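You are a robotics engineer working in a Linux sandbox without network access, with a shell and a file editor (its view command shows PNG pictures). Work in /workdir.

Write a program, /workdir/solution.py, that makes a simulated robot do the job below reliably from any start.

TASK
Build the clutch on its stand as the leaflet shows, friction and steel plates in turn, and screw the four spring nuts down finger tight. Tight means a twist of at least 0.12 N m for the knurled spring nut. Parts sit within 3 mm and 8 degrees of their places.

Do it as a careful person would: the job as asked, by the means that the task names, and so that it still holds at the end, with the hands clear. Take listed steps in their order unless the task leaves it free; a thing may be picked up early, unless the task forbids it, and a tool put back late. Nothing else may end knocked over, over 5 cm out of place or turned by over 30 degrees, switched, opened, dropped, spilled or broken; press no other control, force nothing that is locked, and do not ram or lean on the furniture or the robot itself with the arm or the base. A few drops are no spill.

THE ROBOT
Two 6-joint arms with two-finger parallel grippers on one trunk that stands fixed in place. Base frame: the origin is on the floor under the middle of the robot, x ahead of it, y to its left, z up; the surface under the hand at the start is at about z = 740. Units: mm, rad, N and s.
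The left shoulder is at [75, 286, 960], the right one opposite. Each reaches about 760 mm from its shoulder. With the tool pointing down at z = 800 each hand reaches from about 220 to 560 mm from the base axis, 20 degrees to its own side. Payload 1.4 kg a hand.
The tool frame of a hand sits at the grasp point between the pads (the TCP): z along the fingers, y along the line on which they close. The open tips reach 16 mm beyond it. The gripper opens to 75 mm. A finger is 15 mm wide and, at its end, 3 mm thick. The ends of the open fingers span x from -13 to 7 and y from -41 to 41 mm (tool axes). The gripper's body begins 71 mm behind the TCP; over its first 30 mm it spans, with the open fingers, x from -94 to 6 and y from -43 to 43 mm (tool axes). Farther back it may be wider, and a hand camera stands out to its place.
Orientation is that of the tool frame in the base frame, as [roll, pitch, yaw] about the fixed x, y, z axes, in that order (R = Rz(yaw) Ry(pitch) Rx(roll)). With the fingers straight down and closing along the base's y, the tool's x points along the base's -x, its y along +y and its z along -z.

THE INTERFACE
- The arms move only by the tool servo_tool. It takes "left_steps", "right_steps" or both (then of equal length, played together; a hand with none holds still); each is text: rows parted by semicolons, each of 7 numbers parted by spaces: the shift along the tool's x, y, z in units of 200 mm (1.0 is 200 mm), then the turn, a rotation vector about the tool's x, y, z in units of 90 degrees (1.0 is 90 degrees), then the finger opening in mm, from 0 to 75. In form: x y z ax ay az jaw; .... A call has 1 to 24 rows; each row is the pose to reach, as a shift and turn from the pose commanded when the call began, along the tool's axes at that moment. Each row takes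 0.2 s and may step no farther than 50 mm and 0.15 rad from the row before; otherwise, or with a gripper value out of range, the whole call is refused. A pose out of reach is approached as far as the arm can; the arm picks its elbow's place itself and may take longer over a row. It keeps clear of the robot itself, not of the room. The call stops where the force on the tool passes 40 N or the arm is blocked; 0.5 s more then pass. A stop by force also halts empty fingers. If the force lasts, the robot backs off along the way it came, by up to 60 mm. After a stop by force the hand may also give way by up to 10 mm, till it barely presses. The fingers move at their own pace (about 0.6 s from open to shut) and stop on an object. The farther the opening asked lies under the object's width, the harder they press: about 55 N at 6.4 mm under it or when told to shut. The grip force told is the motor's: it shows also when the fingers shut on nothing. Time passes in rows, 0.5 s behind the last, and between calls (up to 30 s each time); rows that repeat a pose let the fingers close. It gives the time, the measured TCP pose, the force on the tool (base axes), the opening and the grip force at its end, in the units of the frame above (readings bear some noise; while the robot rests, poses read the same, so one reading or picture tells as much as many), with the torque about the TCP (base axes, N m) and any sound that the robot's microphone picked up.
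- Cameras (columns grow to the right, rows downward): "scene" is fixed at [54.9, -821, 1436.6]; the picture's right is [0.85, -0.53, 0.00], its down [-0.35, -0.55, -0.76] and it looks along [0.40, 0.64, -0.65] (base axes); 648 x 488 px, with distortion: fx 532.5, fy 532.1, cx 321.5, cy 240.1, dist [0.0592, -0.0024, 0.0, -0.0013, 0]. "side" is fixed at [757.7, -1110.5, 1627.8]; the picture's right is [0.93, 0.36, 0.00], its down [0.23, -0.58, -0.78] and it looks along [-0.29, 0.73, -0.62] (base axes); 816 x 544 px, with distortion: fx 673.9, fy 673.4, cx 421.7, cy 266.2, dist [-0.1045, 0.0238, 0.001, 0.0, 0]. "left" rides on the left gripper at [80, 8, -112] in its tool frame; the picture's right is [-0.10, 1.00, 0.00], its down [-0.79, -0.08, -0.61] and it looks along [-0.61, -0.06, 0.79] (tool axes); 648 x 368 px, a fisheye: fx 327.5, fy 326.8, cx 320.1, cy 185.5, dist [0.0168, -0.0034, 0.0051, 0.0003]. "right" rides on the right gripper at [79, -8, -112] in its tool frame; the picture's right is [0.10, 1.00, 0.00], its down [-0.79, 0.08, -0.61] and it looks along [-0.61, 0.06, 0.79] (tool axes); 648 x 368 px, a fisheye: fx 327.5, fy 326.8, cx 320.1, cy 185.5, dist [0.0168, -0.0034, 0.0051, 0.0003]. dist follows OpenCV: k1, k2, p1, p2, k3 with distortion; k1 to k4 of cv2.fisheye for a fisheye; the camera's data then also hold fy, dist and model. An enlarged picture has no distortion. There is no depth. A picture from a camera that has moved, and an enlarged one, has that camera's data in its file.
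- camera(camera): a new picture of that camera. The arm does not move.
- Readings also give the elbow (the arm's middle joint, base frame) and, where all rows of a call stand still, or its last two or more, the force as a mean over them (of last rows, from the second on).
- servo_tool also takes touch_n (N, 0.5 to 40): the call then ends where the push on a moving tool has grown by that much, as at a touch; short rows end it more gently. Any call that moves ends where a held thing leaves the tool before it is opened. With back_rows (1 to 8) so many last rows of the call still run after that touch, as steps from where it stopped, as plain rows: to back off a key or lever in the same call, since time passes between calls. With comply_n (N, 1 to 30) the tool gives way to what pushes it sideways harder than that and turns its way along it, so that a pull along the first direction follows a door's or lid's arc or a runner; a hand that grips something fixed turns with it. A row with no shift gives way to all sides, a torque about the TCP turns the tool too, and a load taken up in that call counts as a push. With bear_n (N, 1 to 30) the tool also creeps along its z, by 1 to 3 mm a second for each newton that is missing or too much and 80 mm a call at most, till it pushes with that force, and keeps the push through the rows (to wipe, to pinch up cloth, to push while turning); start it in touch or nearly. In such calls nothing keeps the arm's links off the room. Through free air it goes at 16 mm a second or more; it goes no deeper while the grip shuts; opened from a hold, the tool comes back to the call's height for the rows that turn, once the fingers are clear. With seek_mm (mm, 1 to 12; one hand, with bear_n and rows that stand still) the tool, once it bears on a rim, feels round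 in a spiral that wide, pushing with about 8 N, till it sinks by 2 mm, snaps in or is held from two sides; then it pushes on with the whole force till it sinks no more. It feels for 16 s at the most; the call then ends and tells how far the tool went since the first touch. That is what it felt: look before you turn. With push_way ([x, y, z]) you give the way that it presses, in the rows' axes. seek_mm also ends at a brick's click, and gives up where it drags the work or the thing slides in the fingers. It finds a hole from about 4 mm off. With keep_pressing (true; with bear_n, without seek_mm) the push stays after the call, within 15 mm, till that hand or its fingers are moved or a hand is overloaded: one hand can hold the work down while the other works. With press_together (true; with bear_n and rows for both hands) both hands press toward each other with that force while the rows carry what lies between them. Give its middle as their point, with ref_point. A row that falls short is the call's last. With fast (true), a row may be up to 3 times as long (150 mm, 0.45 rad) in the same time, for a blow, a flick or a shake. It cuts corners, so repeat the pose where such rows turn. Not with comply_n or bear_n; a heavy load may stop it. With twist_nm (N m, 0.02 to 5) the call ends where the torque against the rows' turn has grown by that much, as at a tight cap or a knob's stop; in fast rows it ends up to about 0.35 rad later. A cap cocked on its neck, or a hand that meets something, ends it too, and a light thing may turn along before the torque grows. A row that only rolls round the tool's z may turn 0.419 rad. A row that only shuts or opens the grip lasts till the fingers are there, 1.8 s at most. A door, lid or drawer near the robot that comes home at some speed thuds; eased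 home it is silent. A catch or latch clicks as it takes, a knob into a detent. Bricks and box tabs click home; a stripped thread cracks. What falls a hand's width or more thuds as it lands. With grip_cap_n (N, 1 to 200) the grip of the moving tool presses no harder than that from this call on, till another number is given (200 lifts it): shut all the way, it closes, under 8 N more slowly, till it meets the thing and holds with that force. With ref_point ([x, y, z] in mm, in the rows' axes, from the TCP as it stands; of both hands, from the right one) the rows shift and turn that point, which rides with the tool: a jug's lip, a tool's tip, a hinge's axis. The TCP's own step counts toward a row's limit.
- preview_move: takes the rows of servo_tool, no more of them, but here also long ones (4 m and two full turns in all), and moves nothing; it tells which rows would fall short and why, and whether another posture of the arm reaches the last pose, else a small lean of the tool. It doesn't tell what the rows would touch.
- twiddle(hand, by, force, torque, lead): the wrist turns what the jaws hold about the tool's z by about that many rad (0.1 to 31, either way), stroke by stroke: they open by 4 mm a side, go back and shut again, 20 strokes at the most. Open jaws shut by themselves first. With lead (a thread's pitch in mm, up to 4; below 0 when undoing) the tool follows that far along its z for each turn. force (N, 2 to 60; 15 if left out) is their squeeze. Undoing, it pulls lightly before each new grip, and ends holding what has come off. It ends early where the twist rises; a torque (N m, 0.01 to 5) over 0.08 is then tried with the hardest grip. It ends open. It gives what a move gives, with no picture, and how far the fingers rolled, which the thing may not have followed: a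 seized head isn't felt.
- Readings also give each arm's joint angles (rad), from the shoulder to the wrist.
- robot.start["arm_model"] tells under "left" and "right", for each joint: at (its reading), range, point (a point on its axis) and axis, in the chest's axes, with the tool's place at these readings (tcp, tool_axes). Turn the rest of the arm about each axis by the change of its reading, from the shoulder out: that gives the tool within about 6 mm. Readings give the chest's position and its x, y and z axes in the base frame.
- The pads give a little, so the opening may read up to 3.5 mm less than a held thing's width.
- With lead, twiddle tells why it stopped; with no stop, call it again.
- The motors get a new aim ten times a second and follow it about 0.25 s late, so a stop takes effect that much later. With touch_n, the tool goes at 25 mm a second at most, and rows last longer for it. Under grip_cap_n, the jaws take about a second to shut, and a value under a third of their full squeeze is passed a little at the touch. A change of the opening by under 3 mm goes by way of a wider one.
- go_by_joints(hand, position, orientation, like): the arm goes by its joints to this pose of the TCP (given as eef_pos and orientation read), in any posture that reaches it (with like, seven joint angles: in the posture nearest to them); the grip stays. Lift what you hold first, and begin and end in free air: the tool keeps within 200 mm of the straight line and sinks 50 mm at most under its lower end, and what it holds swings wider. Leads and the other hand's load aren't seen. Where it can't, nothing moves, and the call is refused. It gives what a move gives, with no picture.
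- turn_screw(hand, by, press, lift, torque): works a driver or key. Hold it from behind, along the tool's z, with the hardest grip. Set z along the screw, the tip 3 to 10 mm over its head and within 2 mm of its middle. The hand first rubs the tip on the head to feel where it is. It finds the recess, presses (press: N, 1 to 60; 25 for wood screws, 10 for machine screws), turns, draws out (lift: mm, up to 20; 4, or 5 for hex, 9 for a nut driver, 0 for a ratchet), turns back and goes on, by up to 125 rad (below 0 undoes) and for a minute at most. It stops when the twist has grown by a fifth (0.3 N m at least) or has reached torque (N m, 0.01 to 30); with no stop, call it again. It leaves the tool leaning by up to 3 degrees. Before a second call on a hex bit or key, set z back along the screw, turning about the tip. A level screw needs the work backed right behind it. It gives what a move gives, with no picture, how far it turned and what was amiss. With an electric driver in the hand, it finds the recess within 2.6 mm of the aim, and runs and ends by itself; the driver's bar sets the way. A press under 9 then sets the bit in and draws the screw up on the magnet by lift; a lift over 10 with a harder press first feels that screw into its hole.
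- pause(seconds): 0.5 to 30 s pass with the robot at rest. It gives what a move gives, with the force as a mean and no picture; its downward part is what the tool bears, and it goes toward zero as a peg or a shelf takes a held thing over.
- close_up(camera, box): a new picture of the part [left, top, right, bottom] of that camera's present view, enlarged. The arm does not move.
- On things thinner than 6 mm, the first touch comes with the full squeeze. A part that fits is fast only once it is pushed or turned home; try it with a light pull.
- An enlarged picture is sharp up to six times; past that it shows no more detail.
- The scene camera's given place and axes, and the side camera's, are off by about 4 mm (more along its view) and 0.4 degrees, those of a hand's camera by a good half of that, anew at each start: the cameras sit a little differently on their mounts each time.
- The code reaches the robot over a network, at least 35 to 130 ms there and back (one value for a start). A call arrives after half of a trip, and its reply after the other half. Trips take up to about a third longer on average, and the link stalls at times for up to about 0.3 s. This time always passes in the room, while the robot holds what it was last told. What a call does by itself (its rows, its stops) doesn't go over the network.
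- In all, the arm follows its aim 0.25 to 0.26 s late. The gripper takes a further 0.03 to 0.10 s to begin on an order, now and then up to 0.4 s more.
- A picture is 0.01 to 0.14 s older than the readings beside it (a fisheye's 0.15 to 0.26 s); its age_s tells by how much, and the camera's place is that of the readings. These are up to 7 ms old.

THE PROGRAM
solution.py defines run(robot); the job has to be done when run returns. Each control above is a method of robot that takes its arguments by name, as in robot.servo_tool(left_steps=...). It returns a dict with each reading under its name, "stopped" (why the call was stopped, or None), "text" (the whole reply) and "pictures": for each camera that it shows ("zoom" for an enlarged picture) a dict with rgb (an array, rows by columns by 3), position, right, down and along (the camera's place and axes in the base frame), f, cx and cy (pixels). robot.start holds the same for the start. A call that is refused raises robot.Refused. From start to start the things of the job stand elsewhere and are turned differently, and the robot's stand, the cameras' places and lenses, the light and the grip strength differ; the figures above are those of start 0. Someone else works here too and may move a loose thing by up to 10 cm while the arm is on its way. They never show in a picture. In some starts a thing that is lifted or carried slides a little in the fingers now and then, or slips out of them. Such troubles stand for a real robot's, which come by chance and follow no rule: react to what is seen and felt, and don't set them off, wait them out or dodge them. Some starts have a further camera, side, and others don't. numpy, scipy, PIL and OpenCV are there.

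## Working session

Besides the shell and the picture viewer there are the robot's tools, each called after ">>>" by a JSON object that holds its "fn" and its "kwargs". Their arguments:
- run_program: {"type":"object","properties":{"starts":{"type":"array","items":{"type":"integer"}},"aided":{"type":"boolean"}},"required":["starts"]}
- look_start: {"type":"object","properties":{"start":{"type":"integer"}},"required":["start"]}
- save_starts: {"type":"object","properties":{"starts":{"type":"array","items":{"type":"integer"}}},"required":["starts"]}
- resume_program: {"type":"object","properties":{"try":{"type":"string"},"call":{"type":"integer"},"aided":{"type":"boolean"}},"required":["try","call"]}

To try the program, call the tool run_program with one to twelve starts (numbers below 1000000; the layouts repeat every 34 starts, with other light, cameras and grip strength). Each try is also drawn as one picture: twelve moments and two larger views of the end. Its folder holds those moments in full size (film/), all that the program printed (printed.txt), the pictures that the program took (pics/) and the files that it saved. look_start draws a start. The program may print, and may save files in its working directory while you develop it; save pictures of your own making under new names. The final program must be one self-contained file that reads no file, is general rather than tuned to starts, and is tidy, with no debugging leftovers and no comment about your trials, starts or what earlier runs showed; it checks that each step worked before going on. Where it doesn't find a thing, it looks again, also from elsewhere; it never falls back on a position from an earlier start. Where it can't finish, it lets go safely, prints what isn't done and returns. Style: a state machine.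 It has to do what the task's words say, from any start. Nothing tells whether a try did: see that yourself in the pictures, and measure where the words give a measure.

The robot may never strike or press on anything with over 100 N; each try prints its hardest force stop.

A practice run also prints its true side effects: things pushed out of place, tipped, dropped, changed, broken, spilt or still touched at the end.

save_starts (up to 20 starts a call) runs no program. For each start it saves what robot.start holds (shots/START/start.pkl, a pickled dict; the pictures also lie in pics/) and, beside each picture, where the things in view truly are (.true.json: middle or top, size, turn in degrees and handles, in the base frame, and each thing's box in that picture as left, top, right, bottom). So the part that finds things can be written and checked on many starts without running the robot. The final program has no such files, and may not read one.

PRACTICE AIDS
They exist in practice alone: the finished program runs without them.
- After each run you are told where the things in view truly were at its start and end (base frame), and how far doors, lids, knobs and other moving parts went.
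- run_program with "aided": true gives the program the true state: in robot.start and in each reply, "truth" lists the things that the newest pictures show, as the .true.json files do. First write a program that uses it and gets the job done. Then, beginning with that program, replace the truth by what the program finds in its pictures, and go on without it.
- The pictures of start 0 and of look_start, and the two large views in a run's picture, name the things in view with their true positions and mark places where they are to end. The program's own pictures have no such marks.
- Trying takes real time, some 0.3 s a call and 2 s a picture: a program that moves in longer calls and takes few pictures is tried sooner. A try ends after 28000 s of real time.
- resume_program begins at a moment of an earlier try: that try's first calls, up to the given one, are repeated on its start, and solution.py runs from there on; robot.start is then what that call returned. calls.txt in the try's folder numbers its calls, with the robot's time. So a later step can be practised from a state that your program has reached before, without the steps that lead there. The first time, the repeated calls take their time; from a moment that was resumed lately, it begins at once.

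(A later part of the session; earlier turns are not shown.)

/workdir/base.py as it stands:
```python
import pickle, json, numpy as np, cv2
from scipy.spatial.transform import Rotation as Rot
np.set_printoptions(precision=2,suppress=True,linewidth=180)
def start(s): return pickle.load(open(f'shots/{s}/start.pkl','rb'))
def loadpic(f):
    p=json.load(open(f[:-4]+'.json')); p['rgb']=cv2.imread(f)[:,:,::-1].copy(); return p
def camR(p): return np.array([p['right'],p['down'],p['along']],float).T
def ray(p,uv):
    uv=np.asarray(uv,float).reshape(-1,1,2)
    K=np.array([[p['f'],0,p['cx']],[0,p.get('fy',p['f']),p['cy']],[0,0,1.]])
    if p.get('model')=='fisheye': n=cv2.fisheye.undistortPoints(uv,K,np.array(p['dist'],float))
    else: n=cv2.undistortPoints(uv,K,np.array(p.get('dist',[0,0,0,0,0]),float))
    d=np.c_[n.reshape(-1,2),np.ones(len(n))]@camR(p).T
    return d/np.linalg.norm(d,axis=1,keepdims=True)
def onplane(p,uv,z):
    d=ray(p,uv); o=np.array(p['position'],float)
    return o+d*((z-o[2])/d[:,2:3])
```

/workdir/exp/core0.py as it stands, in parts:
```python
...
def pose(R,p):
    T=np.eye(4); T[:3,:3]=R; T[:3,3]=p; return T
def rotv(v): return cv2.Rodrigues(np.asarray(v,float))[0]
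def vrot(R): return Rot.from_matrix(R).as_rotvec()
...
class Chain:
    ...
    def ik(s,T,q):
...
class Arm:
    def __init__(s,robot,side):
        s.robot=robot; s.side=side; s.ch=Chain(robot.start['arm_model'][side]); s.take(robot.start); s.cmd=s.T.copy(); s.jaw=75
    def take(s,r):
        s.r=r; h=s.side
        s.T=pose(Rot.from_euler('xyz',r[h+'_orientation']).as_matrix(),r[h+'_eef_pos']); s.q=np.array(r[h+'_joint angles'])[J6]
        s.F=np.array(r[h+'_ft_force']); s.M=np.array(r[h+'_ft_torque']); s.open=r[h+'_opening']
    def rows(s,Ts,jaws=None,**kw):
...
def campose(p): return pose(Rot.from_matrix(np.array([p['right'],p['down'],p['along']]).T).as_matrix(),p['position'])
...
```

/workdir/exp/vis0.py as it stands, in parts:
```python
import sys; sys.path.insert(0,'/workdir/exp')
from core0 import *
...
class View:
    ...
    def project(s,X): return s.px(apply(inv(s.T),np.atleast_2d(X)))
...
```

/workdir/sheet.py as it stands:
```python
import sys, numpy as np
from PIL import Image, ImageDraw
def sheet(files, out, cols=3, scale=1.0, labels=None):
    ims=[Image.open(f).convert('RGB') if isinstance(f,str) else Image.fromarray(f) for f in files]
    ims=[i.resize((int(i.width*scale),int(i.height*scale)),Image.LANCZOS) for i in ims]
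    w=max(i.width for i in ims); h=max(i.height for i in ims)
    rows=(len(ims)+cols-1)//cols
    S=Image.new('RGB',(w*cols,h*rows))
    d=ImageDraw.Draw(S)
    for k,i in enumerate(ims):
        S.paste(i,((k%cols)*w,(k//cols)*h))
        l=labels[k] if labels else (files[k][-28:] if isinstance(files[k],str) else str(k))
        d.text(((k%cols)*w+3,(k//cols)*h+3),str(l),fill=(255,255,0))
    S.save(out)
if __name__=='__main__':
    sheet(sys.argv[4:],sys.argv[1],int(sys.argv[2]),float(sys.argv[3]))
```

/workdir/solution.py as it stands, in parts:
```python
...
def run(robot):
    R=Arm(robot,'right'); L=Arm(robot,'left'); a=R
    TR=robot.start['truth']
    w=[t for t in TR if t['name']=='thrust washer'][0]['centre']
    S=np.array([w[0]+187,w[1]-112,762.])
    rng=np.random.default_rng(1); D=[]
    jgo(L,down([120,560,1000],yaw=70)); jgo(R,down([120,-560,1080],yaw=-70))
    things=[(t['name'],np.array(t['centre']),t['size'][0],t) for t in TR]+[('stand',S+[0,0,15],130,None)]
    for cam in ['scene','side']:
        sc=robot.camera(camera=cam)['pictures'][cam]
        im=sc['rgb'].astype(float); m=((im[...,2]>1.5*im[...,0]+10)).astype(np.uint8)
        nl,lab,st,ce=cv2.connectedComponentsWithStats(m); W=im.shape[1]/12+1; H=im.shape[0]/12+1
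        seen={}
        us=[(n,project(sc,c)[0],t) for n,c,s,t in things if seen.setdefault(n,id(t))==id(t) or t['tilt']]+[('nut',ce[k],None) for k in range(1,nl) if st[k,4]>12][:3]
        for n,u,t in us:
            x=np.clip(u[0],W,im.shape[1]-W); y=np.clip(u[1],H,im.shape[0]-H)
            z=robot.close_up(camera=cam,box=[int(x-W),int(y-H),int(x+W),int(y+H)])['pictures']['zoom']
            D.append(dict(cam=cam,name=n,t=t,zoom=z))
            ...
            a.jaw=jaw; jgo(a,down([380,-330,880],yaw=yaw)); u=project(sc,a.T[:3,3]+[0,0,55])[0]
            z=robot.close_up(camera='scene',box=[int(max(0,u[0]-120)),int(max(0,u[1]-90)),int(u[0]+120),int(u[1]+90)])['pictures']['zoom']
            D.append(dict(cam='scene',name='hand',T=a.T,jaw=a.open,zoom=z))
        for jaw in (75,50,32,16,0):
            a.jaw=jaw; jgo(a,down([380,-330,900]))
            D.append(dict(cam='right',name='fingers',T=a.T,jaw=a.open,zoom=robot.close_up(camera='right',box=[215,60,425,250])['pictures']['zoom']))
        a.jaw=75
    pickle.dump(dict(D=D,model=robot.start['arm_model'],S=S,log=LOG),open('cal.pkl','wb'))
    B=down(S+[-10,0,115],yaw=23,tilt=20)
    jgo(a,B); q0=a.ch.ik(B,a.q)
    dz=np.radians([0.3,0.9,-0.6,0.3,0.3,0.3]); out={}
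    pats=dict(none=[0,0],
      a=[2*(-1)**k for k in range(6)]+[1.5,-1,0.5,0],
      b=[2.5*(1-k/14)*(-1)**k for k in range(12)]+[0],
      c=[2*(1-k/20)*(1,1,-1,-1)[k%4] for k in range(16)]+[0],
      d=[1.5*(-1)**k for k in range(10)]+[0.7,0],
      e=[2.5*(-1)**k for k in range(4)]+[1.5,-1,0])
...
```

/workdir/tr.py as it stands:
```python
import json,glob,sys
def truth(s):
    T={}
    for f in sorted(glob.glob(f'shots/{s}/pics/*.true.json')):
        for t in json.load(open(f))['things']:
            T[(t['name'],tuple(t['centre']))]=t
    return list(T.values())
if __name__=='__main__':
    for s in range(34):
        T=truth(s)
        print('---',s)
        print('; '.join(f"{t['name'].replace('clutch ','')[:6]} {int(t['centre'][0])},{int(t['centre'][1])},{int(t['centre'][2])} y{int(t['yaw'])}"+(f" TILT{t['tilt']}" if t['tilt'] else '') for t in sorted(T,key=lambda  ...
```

>>> {"fn": "run_program", "kwargs": {"starts": [19,1,2], "aided": true}}

```text
start 19: the program crashed; ended at 4 s after 1 calls; force stops 0; side effects: none; picture: runs/007_start19/film.png
truly, at the start (base frame, mm): bronze bush middle [611.0, -47.0, 752.0], turned 91.0 degrees; clutch basket middle [357.0, 105.0, 764.0], turned -90.0 degrees; thrust washer middle [313.0, 2.0, 758.0], turned -90.0 degrees; clutch hub middle [357.0, -325.0, 776.0], turned -90.0 degrees; friction plate middle [513.0, 105.0, 758.0], turned -90.0 degrees; steel plate middle [513.0, -470.0, 758.0], turned -90.0 degrees; friction plate middle [513.0, 250.0, 758.0], turned -90.0 degrees; steel plate middle [357.0, -470.0, 758.0], turned -90.0 degrees; friction plate middle [357.0, 250.0, 758.0], turned -90.0 degrees; pressure plate middle [489.0, -313.0, 759.0], turned -4.0 degrees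; release bearing middle [249.0, -301.0, 744.0], turned -68.0 degrees; clutch spring middle [610.0, 133.0, 750.0], turned 130.0 degrees; clutch spring middle [280.0, -354.0, 760.0], turned -13.0 degrees; clutch spring middle [405.0, -153.0, 760.0], turned -128.0 degrees; clutch spring middle [241.0, -176.0, 750.0], turned 34.0 degrees; lifter pin middle [531.0, -216.0, 760.0], turned -58.0 degrees
truly, at the end (base frame, mm): bronze bush middle [611.0, -47.0, 752.0], turned 91.0 degrees; clutch basket middle [357.0, 105.0, 764.0], turned -90.0 degrees; thrust washer middle [313.0, 2.0, 758.0], turned -90.0 degrees; clutch hub middle [357.0, -325.0, 776.0], turned -90.0 degrees; friction plate middle [513.0, 105.0, 758.0], turned -90.0 degrees; steel plate middle [513.0, -470.0, 758.0], turned -90.0 degrees; friction plate middle [513.0, 250.0, 758.0], turned -90.0 degrees; steel plate middle [357.0, -470.0, 758.0], turned -90.0 degrees; friction plate middle [357.0, 250.0, 758.0], turned -90.0 degrees; pressure plate middle [489.0, -313.0, 759.0], turned -4.0 degrees; release bearing middle [249.0, -301.0, 744.0], turned -68.0 degrees; clutch spring middle [610.0, 133.0, 750.0], turned 130.0 degrees; clutch spring middle [280.0, -354.0, 760.0], turned -13.0 degrees; clutch spring middle [405.0, -153.0, 760.0], turned -128.0 degrees; clutch spring middle [241.0, -176.0, 750.0], turned 34.0 degrees; lifter pin middle [531.0, -216.0, 760.0], turned -58.0 degrees
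Traceback (most recent call last):
  File "solution.py", line 84, in run
    jgo(L,down([120,560,1000],yaw=70)); jgo(R,down([120,-560,1080],yaw=-70))
                                        ~~~^^^^^^^^^^^^^^^^^^^^^^^^^^^^^^^^^
  File "solution.py", line 69, in jgo
    Ts=[a.ch.fk(q0+(q1-q0)*k/n) for k in range(n+1)]
                    ~~^~~
TypeError: unsupported operand type(s) for -: 'NoneType' and 'float'

start 1: the program crashed; ended at 4 s after 1 calls; force stops 0; side effects: none; picture: runs/007_start1/film.png
truly, at the start (base frame, mm): bronze bush middle [554.0, 44.0, 759.0], turned 83.0 degrees; clutch basket middle [457.0, 155.0, 764.0], turned -90.0 degrees; thrust washer middle [413.0, 52.0, 758.0], turned -90.0 degrees; clutch hub middle [457.0, -275.0, 776.0], turned -90.0 degrees; friction plate middle [613.0, 155.0, 758.0], turned -90.0 degrees; steel plate middle [613.0, -420.0, 758.0], turned -90.0 degrees; friction plate middle [613.0, 300.0, 758.0], turned -90.0 degrees; steel plate middle [457.0, -420.0, 758.0], turned -90.0 degrees; friction plate middle [457.0, 300.0, 758.0], turned -90.0 degrees; pressure plate middle [636.0, -263.0, 759.0], turned -108.0 degrees; release bearing middle [645.0, -156.0, 754.0], turned -35.0 degrees; clutch spring middle [355.0, -68.0, 750.0], turned -109.0 degrees; clutch spring middle [378.0, -239.0, 760.0], turned 59.0 degrees; clutch spring middle [338.0, -133.0, 750.0], turned 119.0 degrees; clutch spring middle [501.0, -89.0, 760.0], turned -80.0 degrees; lifter pin middle [512.0, -125.0, 760.0], turned 57.0 degrees
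truly, at the end (base frame, mm): bronze bush middle [554.0, 44.0, 759.0], turned 83.0 degrees; clutch basket middle [457.0, 155.0, 764.0], turned -90.0 degrees; thrust washer middle [413.0, 52.0, 758.0], turned -90.0 degrees; clutch hub middle [457.0, -275.0, 776.0], turned -90.0 degrees; friction plate middle [613.0, 155.0, 758.0], turned -90.0 degrees; steel plate middle [613.0, -420.0, 758.0], turned -90.0 degrees; friction plate middle [613.0, 300.0, 758.0], turned -90.0 degrees; steel plate middle [457.0, -420.0, 758.0], turned -90.0 degrees; friction plate middle [457.0, 300.0, 758.0], turned -90.0 degrees; pressure plate middle [636.0, -263.0, 759.0], turned -108.0 degrees; release bearing middle [645.0, -156.0, 754.0], turned -35.0 degrees; clutch spring middle [355.0, -68.0, 750.0], turned -109.0 degrees; clutch spring middle [378.0, -239.0, 760.0], turned 59.0 degrees; clutch spring middle [338.0, -133.0, 750.0], turned 119.0 degrees; clutch spring middle [501.0, -89.0, 760.0], turned -80.0 degrees; lifter pin middle [512.0, -125.0, 760.0], turned 57.0 degrees
Traceback (most recent call last):
  File "solution.py", line 84, in run
    jgo(L,down([120,560,1000],yaw=70)); jgo(R,down([120,-560,1080],yaw=-70))
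                                        ~~~^^^^^^^^^^^^^^^^^^^^^^^^^^^^^^^^^
  File "solution.py", line 69, in jgo
    Ts=[a.ch.fk(q0+(q1-q0)*k/n) for k in range(n+1)]
                    ~~^~~
TypeError: unsupported operand type(s) for -: 'NoneType' and 'float'

start 2: the program crashed; ended at 3 s after 1 calls; force stops 0; side effects: none; picture: runs/007_start2/film.png
truly, at the start (base frame, mm): bronze bush middle [363.0, -153.0, 759.0], turned 131.0 degrees; clutch basket middle [357.0, 155.0, 764.0], turned -90.0 degrees; thrust washer middle [313.0, 52.0, 758.0], turned -90.0 degrees; clutch hub middle [326.0, -247.0, 776.0], turned -178.0 degrees; friction plate middle [513.0, 155.0, 758.0], turned -90.0 degrees; steel plate middle [513.0, -420.0, 758.0], turned -90.0 degrees; friction plate middle [513.0, 300.0, 758.0], turned -90.0 degrees; steel plate middle [357.0, -420.0, 758.0], turned -90.0 degrees; friction plate middle [357.0, 300.0, 758.0], turned -90.0 degrees; pressure plate middle [532.0, -271.0, 759.0], turned -164.0 degrees; release bearing middle [252.0, -160.0, 744.0], turned 169.0 degrees; clutch spring middle [413.0, -52.0, 760.0], turned -32.0 degrees; clutch spring middle [367.0, -92.0, 760.0], turned 92.0 degrees; clutch spring middle [296.0, -110.0, 760.0], turned 22.0 degrees; clutch spring middle [604.0, -366.0, 750.0], turned -169.0 degrees; lifter pin middle [646.0, -78.0, 748.0], turned 93.0 degrees
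truly, at the end (base frame, mm): bronze bush middle [363.0, -153.0, 759.0], turned 131.0 degrees; clutch basket middle [357.0, 155.0, 764.0], turned -90.0 degrees; thrust washer middle [313.0, 52.0, 758.0], turned -90.0 degrees; clutch hub middle [326.0, -247.0, 776.0], turned -178.0 degrees; friction plate middle [513.0, 155.0, 758.0], turned -90.0 degrees; steel plate middle [513.0, -420.0, 758.0], turned -90.0 degrees; friction plate middle [513.0, 300.0, 758.0], turned -90.0 degrees; steel plate middle [357.0, -420.0, 758.0], turned -90.0 degrees; friction plate middle [357.0, 300.0, 758.0], turned -90.0 degrees; pressure plate middle [532.0, -271.0, 759.0], turned -164.0 degrees; release bearing middle [252.0, -160.0, 744.0], turned 169.0 degrees; clutch spring middle [413.0, -52.0, 760.0], turned -32.0 degrees; clutch spring middle [367.0, -92.0, 760.0], turned 92.0 degrees; clutch spring middle [296.0, -110.0, 760.0], turned 22.0 degrees; clutch spring middle [604.0, -366.0, 750.0], turned -169.0 degrees; lifter pin middle [646.0, -78.0, 748.0], turned 93.0 degrees
Traceback (most recent call last):
  File "solution.py", line 84, in run
    jgo(L,down([120,560,1000],yaw=70)); jgo(R,down([120,-560,1080],yaw=-70))
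                                        ~~~^^^^^^^^^^^^^^^^^^^^^^^^^^^^^^^^^
  File "solution.py", line 69, in jgo
    Ts=[a.ch.fk(q0+(q1-q0)*k/n) for k in range(n+1)]
                    ~~^~~
TypeError: unsupported operand type(s) for -: 'NoneType' and 'float'
```

```bash
cd /workdir; ls runs
```

```text
003_start0
004_start0
005_start0
005_start19
006_start0
007_start1
007_start19
007_start2
```

```bash
cd /workdir; cat > mock.py <<'EOF'
import sys,runpy,os,tempfile
sys.path.insert(0,'/workdir/exp'); sys.path.insert(0,'/workdir')
from core0 import *
from base import start
from tr import truth
class Refused(Exception): pass
class Mock:
    Refused=Refused
    def __init__(s,n):
        s.start=start(n); s.start['truth']=truth(n); s.t=0; s.n=0; s.pics=0
        s.ch={h:Chain(s.start['arm_model'][h]) for h in('left','right')}
        s.q={h:s.ch[h].q0.copy() for h in s.ch}; s.T={h:s.ch[h].T0.copy() for h in s.ch}; s.jaw={h:75 for h in s.ch}
    def reply(s):
        s.n+=1; r=dict(stopped=None,text='',t=s.t,pictures={},truth=s.start['truth'])
        for h in s.ch:
            r.update({h+'_eef_pos':list(s.T[h][:3,3]),h+'_orientation':list(Rot.from_matrix(s.T[h][:3,:3]).as_euler('xyz')),h+'_joint angles':list(np.insert(s.q[h],2,0)),h+'_ft_force':[0,0,0],h+'_ft_torque':[0,0,0],h+'_opening':s.jaw[h],h+'_gripper_force':0})
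        return r
    def servo_tool(s,**kw):
        for h in s.ch:
            if h+'_steps' not in kw: continue
            rows=np.array([[float(x) for x in r.split()] for r in kw[h+'_steps'].split(';')]); assert len(rows)<=24
            T0=s.T[h]; P=T0
            for r in rows:
                T=T0@pose(rotv(r[3:6]*np.pi/2),r[:3]*200); D=np.linalg.inv(P)@T; P=T
                k=3 if kw.get('fast') else 1
                assert np.linalg.norm(D[:3,3])<=50*k and np.linalg.norm(vrot(D[:3,:3]))<=0.15*k and 0<=r[6]<=75,'row too long'
                q=s.ch[h].ik(T,s.q[h])
                if q is None: print('MOCK: unreachable',h,T[:3,3])
                else: s.q[h]=q
                s.t+=0.2
            s.T[h]=T; s.jaw[h]=r[6]
        s.t+=0.5; return s.reply()
    def pause(s,seconds): s.t+=seconds; return s.reply()
    def twiddle(s,**kw): return s.reply()
    def camera(s,camera):
        p=dict(s.start['pictures'][camera]); s.pics+=1
        if camera in s.ch:
            C=s.T[camera]@np.linalg.inv(s.ch[camera].T0)@campose(p); p.update(position=C[:3,3],right=C[:3,0],down=C[:3,1],along=C[:3,2])
        return dict(pictures={camera:p},text='',truth=s.start['truth'])
    def close_up(s,camera,box):
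        r=s.camera(camera); r['pictures']={'zoom':r['pictures'][camera]}; return r
if __name__=='__main__':
    for n in sys.argv[1:]:
        os.chdir('/workdir'); m=Mock(int(n)); os.chdir(tempfile.mkdtemp())
        runpy.run_path('/workdir/solution.py')['run'](m); print('mock ok',m.t,m.n,m.pics)
EOF
sed -i 's/down(\[120,-560,1080\],yaw=-70)/down([120,-560,1000],yaw=-70)/' solution.py; python3 mock.py 19 1 2 | tail -4
```

```text
c [ 0.08 -0.3   0.23] [0. 0. 0. 0. 0. 0. 0. 0. 0.]
d [ 0.08 -0.3   0.23] [0. 0. 0. 0. 0. 0. 0. 0. 0.]
e [ 0.08 -0.3   0.23] [0. 0. 0. 0. 0. 0. 0. 0. 0.]
mock ok 136.10000000000068 75 30Traceback (most recent call last):
  File "/workdir/mock.py", line 45, in <module>
    runpy.run_path('/workdir/solution.py')['run'](m); print('mock ok',m.t,m.n,m.pics)
    ~~~~~~~~~~~~~~~~~~~~~~~~~~~~~~~~~~~~~~~~~~~~~^^^
  File "/workdir/solution.py", line 109, in run
    jgo(a,B); q0=a.ch.ik(B,a.q)
    ~~~^^^^^
  File "/workdir/solution.py", line 69, in jgo
    Ts=[a.ch.fk(q0+(q1-q0)*k/n) for k in range(n+1)]
                    ~~^~~
TypeError: unsupported operand type(s) for -: 'NoneType' and 'float'
```

```bash
cd /workdir; sed -i 's/B=down(S+\[-10,0,115\],yaw=23,tilt=20)/B=down(S+[-40,0,100],yaw=23,tilt=30)/' solution.py; python3 mock.py 19 1 2 | grep -i mock
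```

```text
mock ok 136.50000000000065 75 30Traceback (most recent call last):
  File "/workdir/mock.py", line 45, in <module>
    runpy.run_path('/workdir/solution.py')['run'](m); print('mock ok',m.t,m.n,m.pics)
    ~~~~~~~~~~~~~~~~~~~~~~~~~~~~~~~~~~~~~~~~~~~~~^^^
  File "/workdir/solution.py", line 122, in run
    a.rows([a.ch.fk(q)]+[a.ch.fk(q+dz*k) for k in pat]); E.append(np.r_[np.degrees(a.q-q),a.err()[:3]])
    ~~~~~~^^^^^^^^^^^^^^^^^^^^^^^^^^^^^^^^^^^^^^^^^^^^^
  File "/workdir/solution.py", line 46, in rows
    r=s.robot.servo_tool(**{s.side+'_steps':'; '.join(out)},**kw)
  File "/workdir/mock.py", line 26, in servo_tool
    assert np.linalg.norm(D[:3,3])<=50*k and np.linalg.norm(vrot(D[:3,:3]))<=0.15*k and 0<=r[6]<=75,'row too long'
           ^^^^^^^^^^^^^^^^^^^^^^^^^^^^^^^^^^^^^^^^^^^^^^^^^^^^^^^^^^^^^^^^^^^^^^^^^^^^^^^^^^^^^^^^
AssertionError: row too long
```

>>> {"fn": "run_program", "kwargs": {"starts": [19,1,2], "aided": true}}

```text
start 19: the program ran to its end; ended at 143 s after 105 calls; force stops 0; side effects: none; picture: runs/008_start19/film.png
truly, at the start (base frame, mm): bronze bush middle [611.0, -47.0, 752.0], turned 91.0 degrees; clutch basket middle [357.0, 105.0, 764.0], turned -90.0 degrees; thrust washer middle [313.0, 2.0, 758.0], turned -90.0 degrees; clutch hub middle [357.0, -325.0, 776.0], turned -90.0 degrees; friction plate middle [513.0, 105.0, 758.0], turned -90.0 degrees; steel plate middle [513.0, -470.0, 758.0], turned -90.0 degrees; friction plate middle [513.0, 250.0, 758.0], turned -90.0 degrees; steel plate middle [357.0, -470.0, 758.0], turned -90.0 degrees; friction plate middle [357.0, 250.0, 758.0], turned -90.0 degrees; pressure plate middle [489.0, -313.0, 759.0], turned -4.0 degrees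; release bearing middle [249.0, -301.0, 744.0], turned -68.0 degrees; clutch spring middle [610.0, 133.0, 750.0], turned 130.0 degrees; clutch spring middle [280.0, -354.0, 760.0], turned -13.0 degrees; clutch spring middle [405.0, -153.0, 760.0], turned -128.0 degrees; clutch spring middle [241.0, -176.0, 750.0], turned 34.0 degrees; lifter pin middle [531.0, -216.0, 760.0], turned -58.0 degrees
truly, at the end (base frame, mm): bronze bush middle [611.0, -47.0, 752.0], turned 91.0 degrees; clutch basket middle [357.0, 105.0, 764.0], turned -90.0 degrees; thrust washer middle [313.0, 2.0, 758.0], turned -90.0 degrees; clutch hub middle [357.0, -325.0, 776.0], turned -90.0 degrees; friction plate middle [513.0, 105.0, 758.0], turned -90.0 degrees; steel plate middle [513.0, -470.0, 758.0], turned -90.0 degrees; friction plate middle [513.0, 250.0, 758.0], turned -90.0 degrees; steel plate middle [357.0, -470.0, 758.0], turned -90.0 degrees; friction plate middle [357.0, 250.0, 758.0], turned -90.0 degrees; pressure plate middle [489.0, -313.0, 759.0], turned -4.0 degrees; release bearing middle [249.0, -301.0, 744.0], turned -68.0 degrees; clutch spring middle [610.0, 133.0, 750.0], turned 130.0 degrees; clutch spring middle [280.0, -354.0, 760.0], turned -13.0 degrees; clutch spring middle [405.0, -153.0, 760.0], turned -128.0 degrees; clutch spring middle [241.0, -176.0, 750.0], turned 34.0 degrees; lifter pin middle [531.0, -216.0, 760.0], turned -58.0 degrees
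none [-3.56 -1.89 -2.61] [0.25 0.79 0.27 0.48 0.43 0.24 1.68 3.3  5.18]
a [-0.48 -1.14 -1.03] [0.06 0.05 0.06 0.07 0.13 0.03 0.37 0.29 0.23]
b [-0.92 -0.67 -1.18] [0.06 0.06 0.13 0.15 0.09 0.11 0.8  0.41 0.59]
c [-0.79 -0.24 -1.53] [0.05 0.09 0.15 0.11 0.05 0.12 0.6  0.13 0.47]
d [-0.73  0.01 -1.25] [0.1  0.13 0.1  0.05 0.07 0.07 0.52 0.81 0.63]
e [-1.12 -0.5  -0.79] [0.07 0.09 0.12 0.11 0.09 0.11 0.61 0.74 0.65]

start 1: the program crashed; ended at 125 s after 105 calls; force stops 0; side effects: none; picture: runs/008_start1/film.png
truly, at the start (base frame, mm): bronze bush middle [554.0, 44.0, 759.0], turned 83.0 degrees; clutch basket middle [457.0, 155.0, 764.0], turned -90.0 degrees; thrust washer middle [413.0, 52.0, 758.0], turned -90.0 degrees; clutch hub middle [457.0, -275.0, 776.0], turned -90.0 degrees; friction plate middle [613.0, 155.0, 758.0], turned -90.0 degrees; steel plate middle [613.0, -420.0, 758.0], turned -90.0 degrees; friction plate middle [613.0, 300.0, 758.0], turned -90.0 degrees; steel plate middle [457.0, -420.0, 758.0], turned -90.0 degrees; friction plate middle [457.0, 300.0, 758.0], turned -90.0 degrees; pressure plate middle [636.0, -263.0, 759.0], turned -108.0 degrees; release bearing middle [645.0, -156.0, 754.0], turned -35.0 degrees; clutch spring middle [355.0, -68.0, 750.0], turned -109.0 degrees; clutch spring middle [378.0, -239.0, 760.0], turned 59.0 degrees; clutch spring middle [338.0, -133.0, 750.0], turned 119.0 degrees; clutch spring middle [501.0, -89.0, 760.0], turned -80.0 degrees; lifter pin middle [512.0, -125.0, 760.0], turned 57.0 degrees
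truly, at the end (base frame, mm): bronze bush middle [554.0, 44.0, 759.0], turned 83.0 degrees; clutch basket middle [457.0, 155.0, 764.0], turned -90.0 degrees; thrust washer middle [413.0, 52.0, 758.0], turned -90.0 degrees; clutch hub middle [457.0, -275.0, 776.0], turned -90.0 degrees; friction plate middle [613.0, 155.0, 758.0], turned -90.0 degrees; steel plate middle [613.0, -420.0, 758.0], turned -90.0 degrees; friction plate middle [613.0, 300.0, 758.0], turned -90.0 degrees; steel plate middle [457.0, -420.0, 758.0], turned -90.0 degrees; friction plate middle [457.0, 300.0, 758.0], turned -90.0 degrees; pressure plate middle [636.0, -263.0, 759.0], turned -108.0 degrees; release bearing middle [645.0, -156.0, 754.0], turned -35.0 degrees; clutch spring middle [355.0, -68.0, 750.0], turned -109.0 degrees; clutch spring middle [378.0, -239.0, 760.0], turned 59.0 degrees; clutch spring middle [338.0, -133.0, 750.0], turned 119.0 degrees; clutch spring middle [501.0, -89.0, 760.0], turned -80.0 degrees; lifter pin middle [512.0, -125.0, 760.0], turned 57.0 degrees
none [-2.25 -1.27 -0.6 ] [0.26 0.67 0.2  0.46 0.37 0.27 2.83 3.88 7.08]
a [-0.83 -0.07 -2.49] [0.04 0.09 0.26 0.28 0.04 0.07 0.62 0.29 1.64]
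b [-0.54 -0.18 -1.33] [0.04 0.2  0.2  0.08 0.05 0.07 0.63 0.35 1.27]
Traceback (most recent call last):
  File "solution.py", line 122, in run
    a.rows([a.ch.fk(q)]+[a.ch.fk(q+dz*k) for k in pat]); E.append(np.r_[np.degrees(a.q-q),a.err()[:3]])
    ~~~~~~^^^^^^^^^^^^^^^^^^^^^^^^^^^^^^^^^^^^^^^^^^^^^
  File "solution.py", line 46, in rows
    r=s.robot.servo_tool(**{s.side+'_steps':'; '.join(out)},**kw)
Refused: row 1 steps farther than a row can; nothing moved

start 2: the program ran to its end; ended at 145 s after 105 calls; force stops 0; side effects: none; picture: runs/008_start2/film.png
truly, at the start (base frame, mm): bronze bush middle [363.0, -153.0, 759.0], turned 131.0 degrees; clutch basket middle [357.0, 155.0, 764.0], turned -90.0 degrees; thrust washer middle [313.0, 52.0, 758.0], turned -90.0 degrees; clutch hub middle [326.0, -247.0, 776.0], turned -178.0 degrees; friction plate middle [513.0, 155.0, 758.0], turned -90.0 degrees; steel plate middle [513.0, -420.0, 758.0], turned -90.0 degrees; friction plate middle [513.0, 300.0, 758.0], turned -90.0 degrees; steel plate middle [357.0, -420.0, 758.0], turned -90.0 degrees; friction plate middle [357.0, 300.0, 758.0], turned -90.0 degrees; pressure plate middle [532.0, -271.0, 759.0], turned -164.0 degrees; release bearing middle [252.0, -160.0, 744.0], turned 169.0 degrees; clutch spring middle [413.0, -52.0, 760.0], turned -32.0 degrees; clutch spring middle [367.0, -92.0, 760.0], turned 92.0 degrees; clutch spring middle [296.0, -110.0, 760.0], turned 22.0 degrees; clutch spring middle [604.0, -366.0, 750.0], turned -169.0 degrees; lifter pin middle [646.0, -78.0, 748.0], turned 93.0 degrees
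truly, at the end (base frame, mm): bronze bush middle [363.0, -153.0, 759.0], turned 131.0 degrees; clutch basket middle [357.0, 155.0, 764.0], turned -90.0 degrees; thrust washer middle [313.0, 52.0, 758.0], turned -90.0 degrees; clutch hub middle [326.0, -247.0, 776.0], turned -178.0 degrees; friction plate middle [513.0, 155.0, 758.0], turned -90.0 degrees; steel plate middle [513.0, -420.0, 758.0], turned -90.0 degrees; friction plate middle [513.0, 300.0, 758.0], turned -90.0 degrees; steel plate middle [357.0, -420.0, 758.0], turned -90.0 degrees; friction plate middle [357.0, 300.0, 758.0], turned -90.0 degrees; pressure plate middle [532.0, -271.0, 759.0], turned -164.0 degrees; release bearing middle [252.0, -160.0, 744.0], turned 169.0 degrees; clutch spring middle [413.0, -52.0, 760.0], turned -32.0 degrees; clutch spring middle [367.0, -92.0, 760.0], turned 92.0 degrees; clutch spring middle [296.0, -110.0, 760.0], turned 22.0 degrees; clutch spring middle [604.0, -366.0, 750.0], turned -169.0 degrees; lifter pin middle [646.0, -78.0, 748.0], turned 93.0 degrees
none [-2.56 -1.67 -3.06] [0.33 0.65 0.14 0.44 0.36 0.33 1.93 3.6  5.73]
a [-1.09 -1.13 -1.1 ] [0.09 0.11 0.23 0.19 0.12 0.16 1.07 0.59 0.9 ]
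b [-0.61 -0.32 -1.47] [0.08 0.31 0.33 0.24 0.09 0.11 0.84 1.08 1.34]
c [-1.72 -1.02 -2.16] [0.08 0.14 0.15 0.17 0.09 0.09 0.79 0.28 1.26]
d [-1.48 -0.28 -1.57] [0.09 0.13 0.19 0.25 0.06 0.09 0.77 0.78 0.53]
e [-1.03 -0.81 -1.23] [0.07 0.2  0.2  0.17 0.09 0.1  0.69 0.51 1.17]
```

```bash
cd /workdir; python3 -c "
import pickle
from sheet import sheet
D=pickle.load(open('runs/008_start1/cal.pkl','rb'))['D']
H=[d for d in D if d['name'] in ('hand',)]
sheet([d['zoom']['rgb'] for d in H],'v/a.png',3,0.95,[str(d['jaw']) for d in H])
H=[d for d in D if d['name'] in ('fingers',)]
sheet([d['zoom']['rgb'] for d in H],'v/b.png',3,0.8,[str(d['jaw']) for d in H])
"
```

```text
(no output)
```

View /workdir/v/a.png

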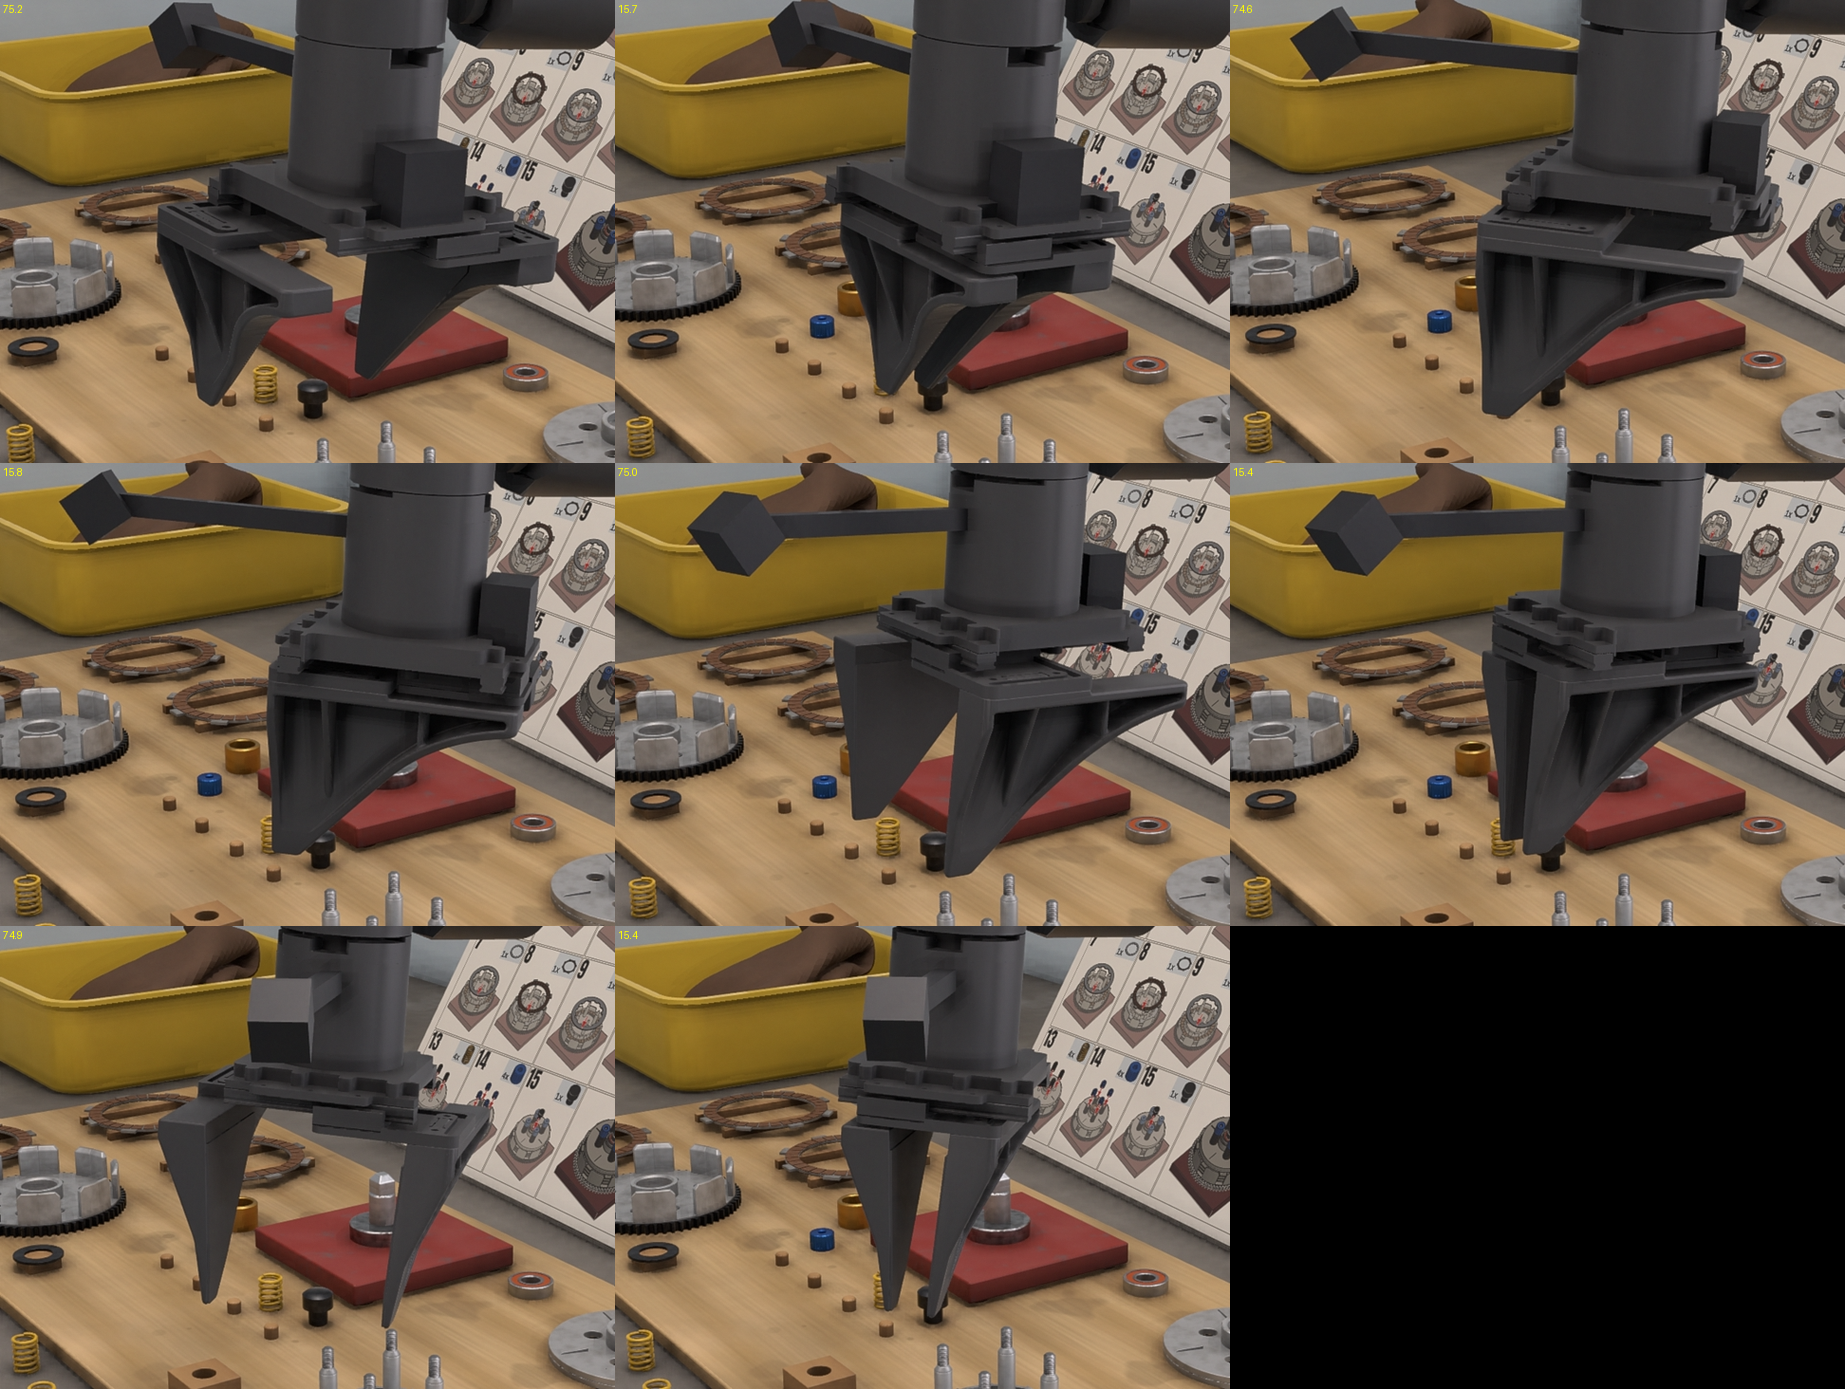

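View /workdir/v/b.png

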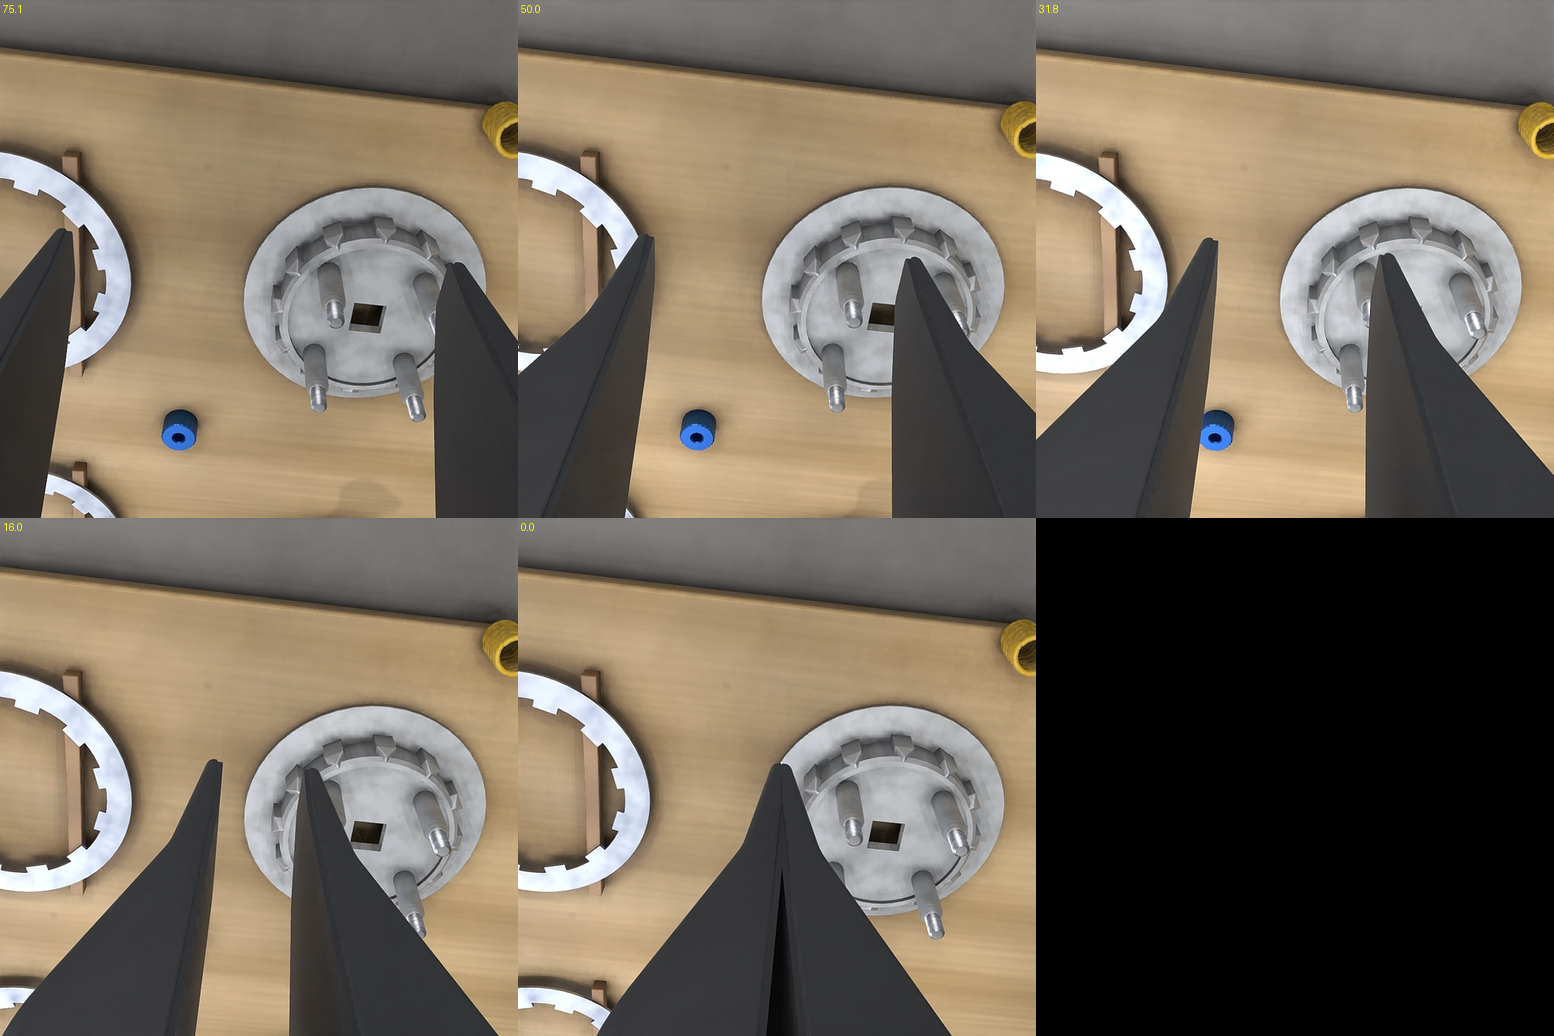

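```bash
cd /workdir; cat >> exp/vis0.py <<'EOF'
def rectify(v,o,ex,ey,xr,yr,s=6,grid=10,gain=1.0):
    xs=np.arange(xr[0],xr[1],1/s); ys=np.arange(yr[1],yr[0],-1/s)
    X=np.asarray(o,float)+xs[None,:,None]*np.asarray(ex,float)+ys[:,None,None]*np.asarray(ey,float)
    uv=v.project(X.reshape(-1,3)).reshape(len(ys),len(xs),2).astype(np.float32)
    im=np.clip(cv2.remap(v.p['rgb'],uv[...,0],uv[...,1],cv2.INTER_CUBIC)*float(gain),0,255).astype(np.uint8)
    if grid:
        g=im.copy()
        for x in range(int(np.ceil(xr[0]/grid))*grid,int(xr[1])+1,grid):
            u=int(round((x-xr[0])*s)); cv2.line(g,(u,0),(u,9999),(0,255,255),1); cv2.putText(im,str(x),(u+2,im.shape[0]-4),0,0.4,(255,255,0))
        for y in range(int(np.ceil(yr[0]/grid))*grid,int(yr[1])+1,grid):
            u=int(round((yr[1]-y)*s)); cv2.line(g,(0,u),(9999,u),(0,255,255),1); cv2.putText(im,str(y),(2,u-2),0,0.4,(255,255,0))
        im=np.where((g!=im).any(2,keepdims=True)&(g==(0,255,255)).all(2,keepdims=True),(0.65*im+0.35*g),im).astype(np.uint8)
    return im
EOF
cat > exp/a4.py <<'EOF'
from vis0 import *
sys.path.insert(0,'/workdir'); from sheet import sheet
D=pickle.load(open('runs/008_start1/cal.pkl','rb'))['D']
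H=[d for d in D if d['name']=='hand']; o=[]
d=H[4]; v=View(d['zoom']); T=d['T']; o.append(rectify(v,T[:3,3]+T[:3,1]*37.5,-T[:3,0],-T[:3,2],(-110,110),(-30,140),4,gain=2))
d=H[2]; v=View(d['zoom']); T=d['T']; o.append(rectify(v,T[:3,3]-T[:3,1]*45,-T[:3,0],-T[:3,2],(-110,110),(-30,140),4,gain=2))
d=H[7]; v=View(d['zoom']); T=d['T']; o.append(rectify(v,T[:3,3]+T[:3,0]*6,-T[:3,1],-T[:3,2],(-60,60),(-30,100),6,gain=2))
D=[d for d in D if d['name']=='fingers']
d=D[0]; v=View(d['zoom']); T=d['T']; o.append(rectify(v,T[:3,3]+T[:3,0]*6,-T[:3,1],-T[:3,2],(-60,60),(-30,70),6,gain=2))
sheet(o,'v/a.png',2)
EOF
python3 exp/a4.py
```

```text
(no output)
```

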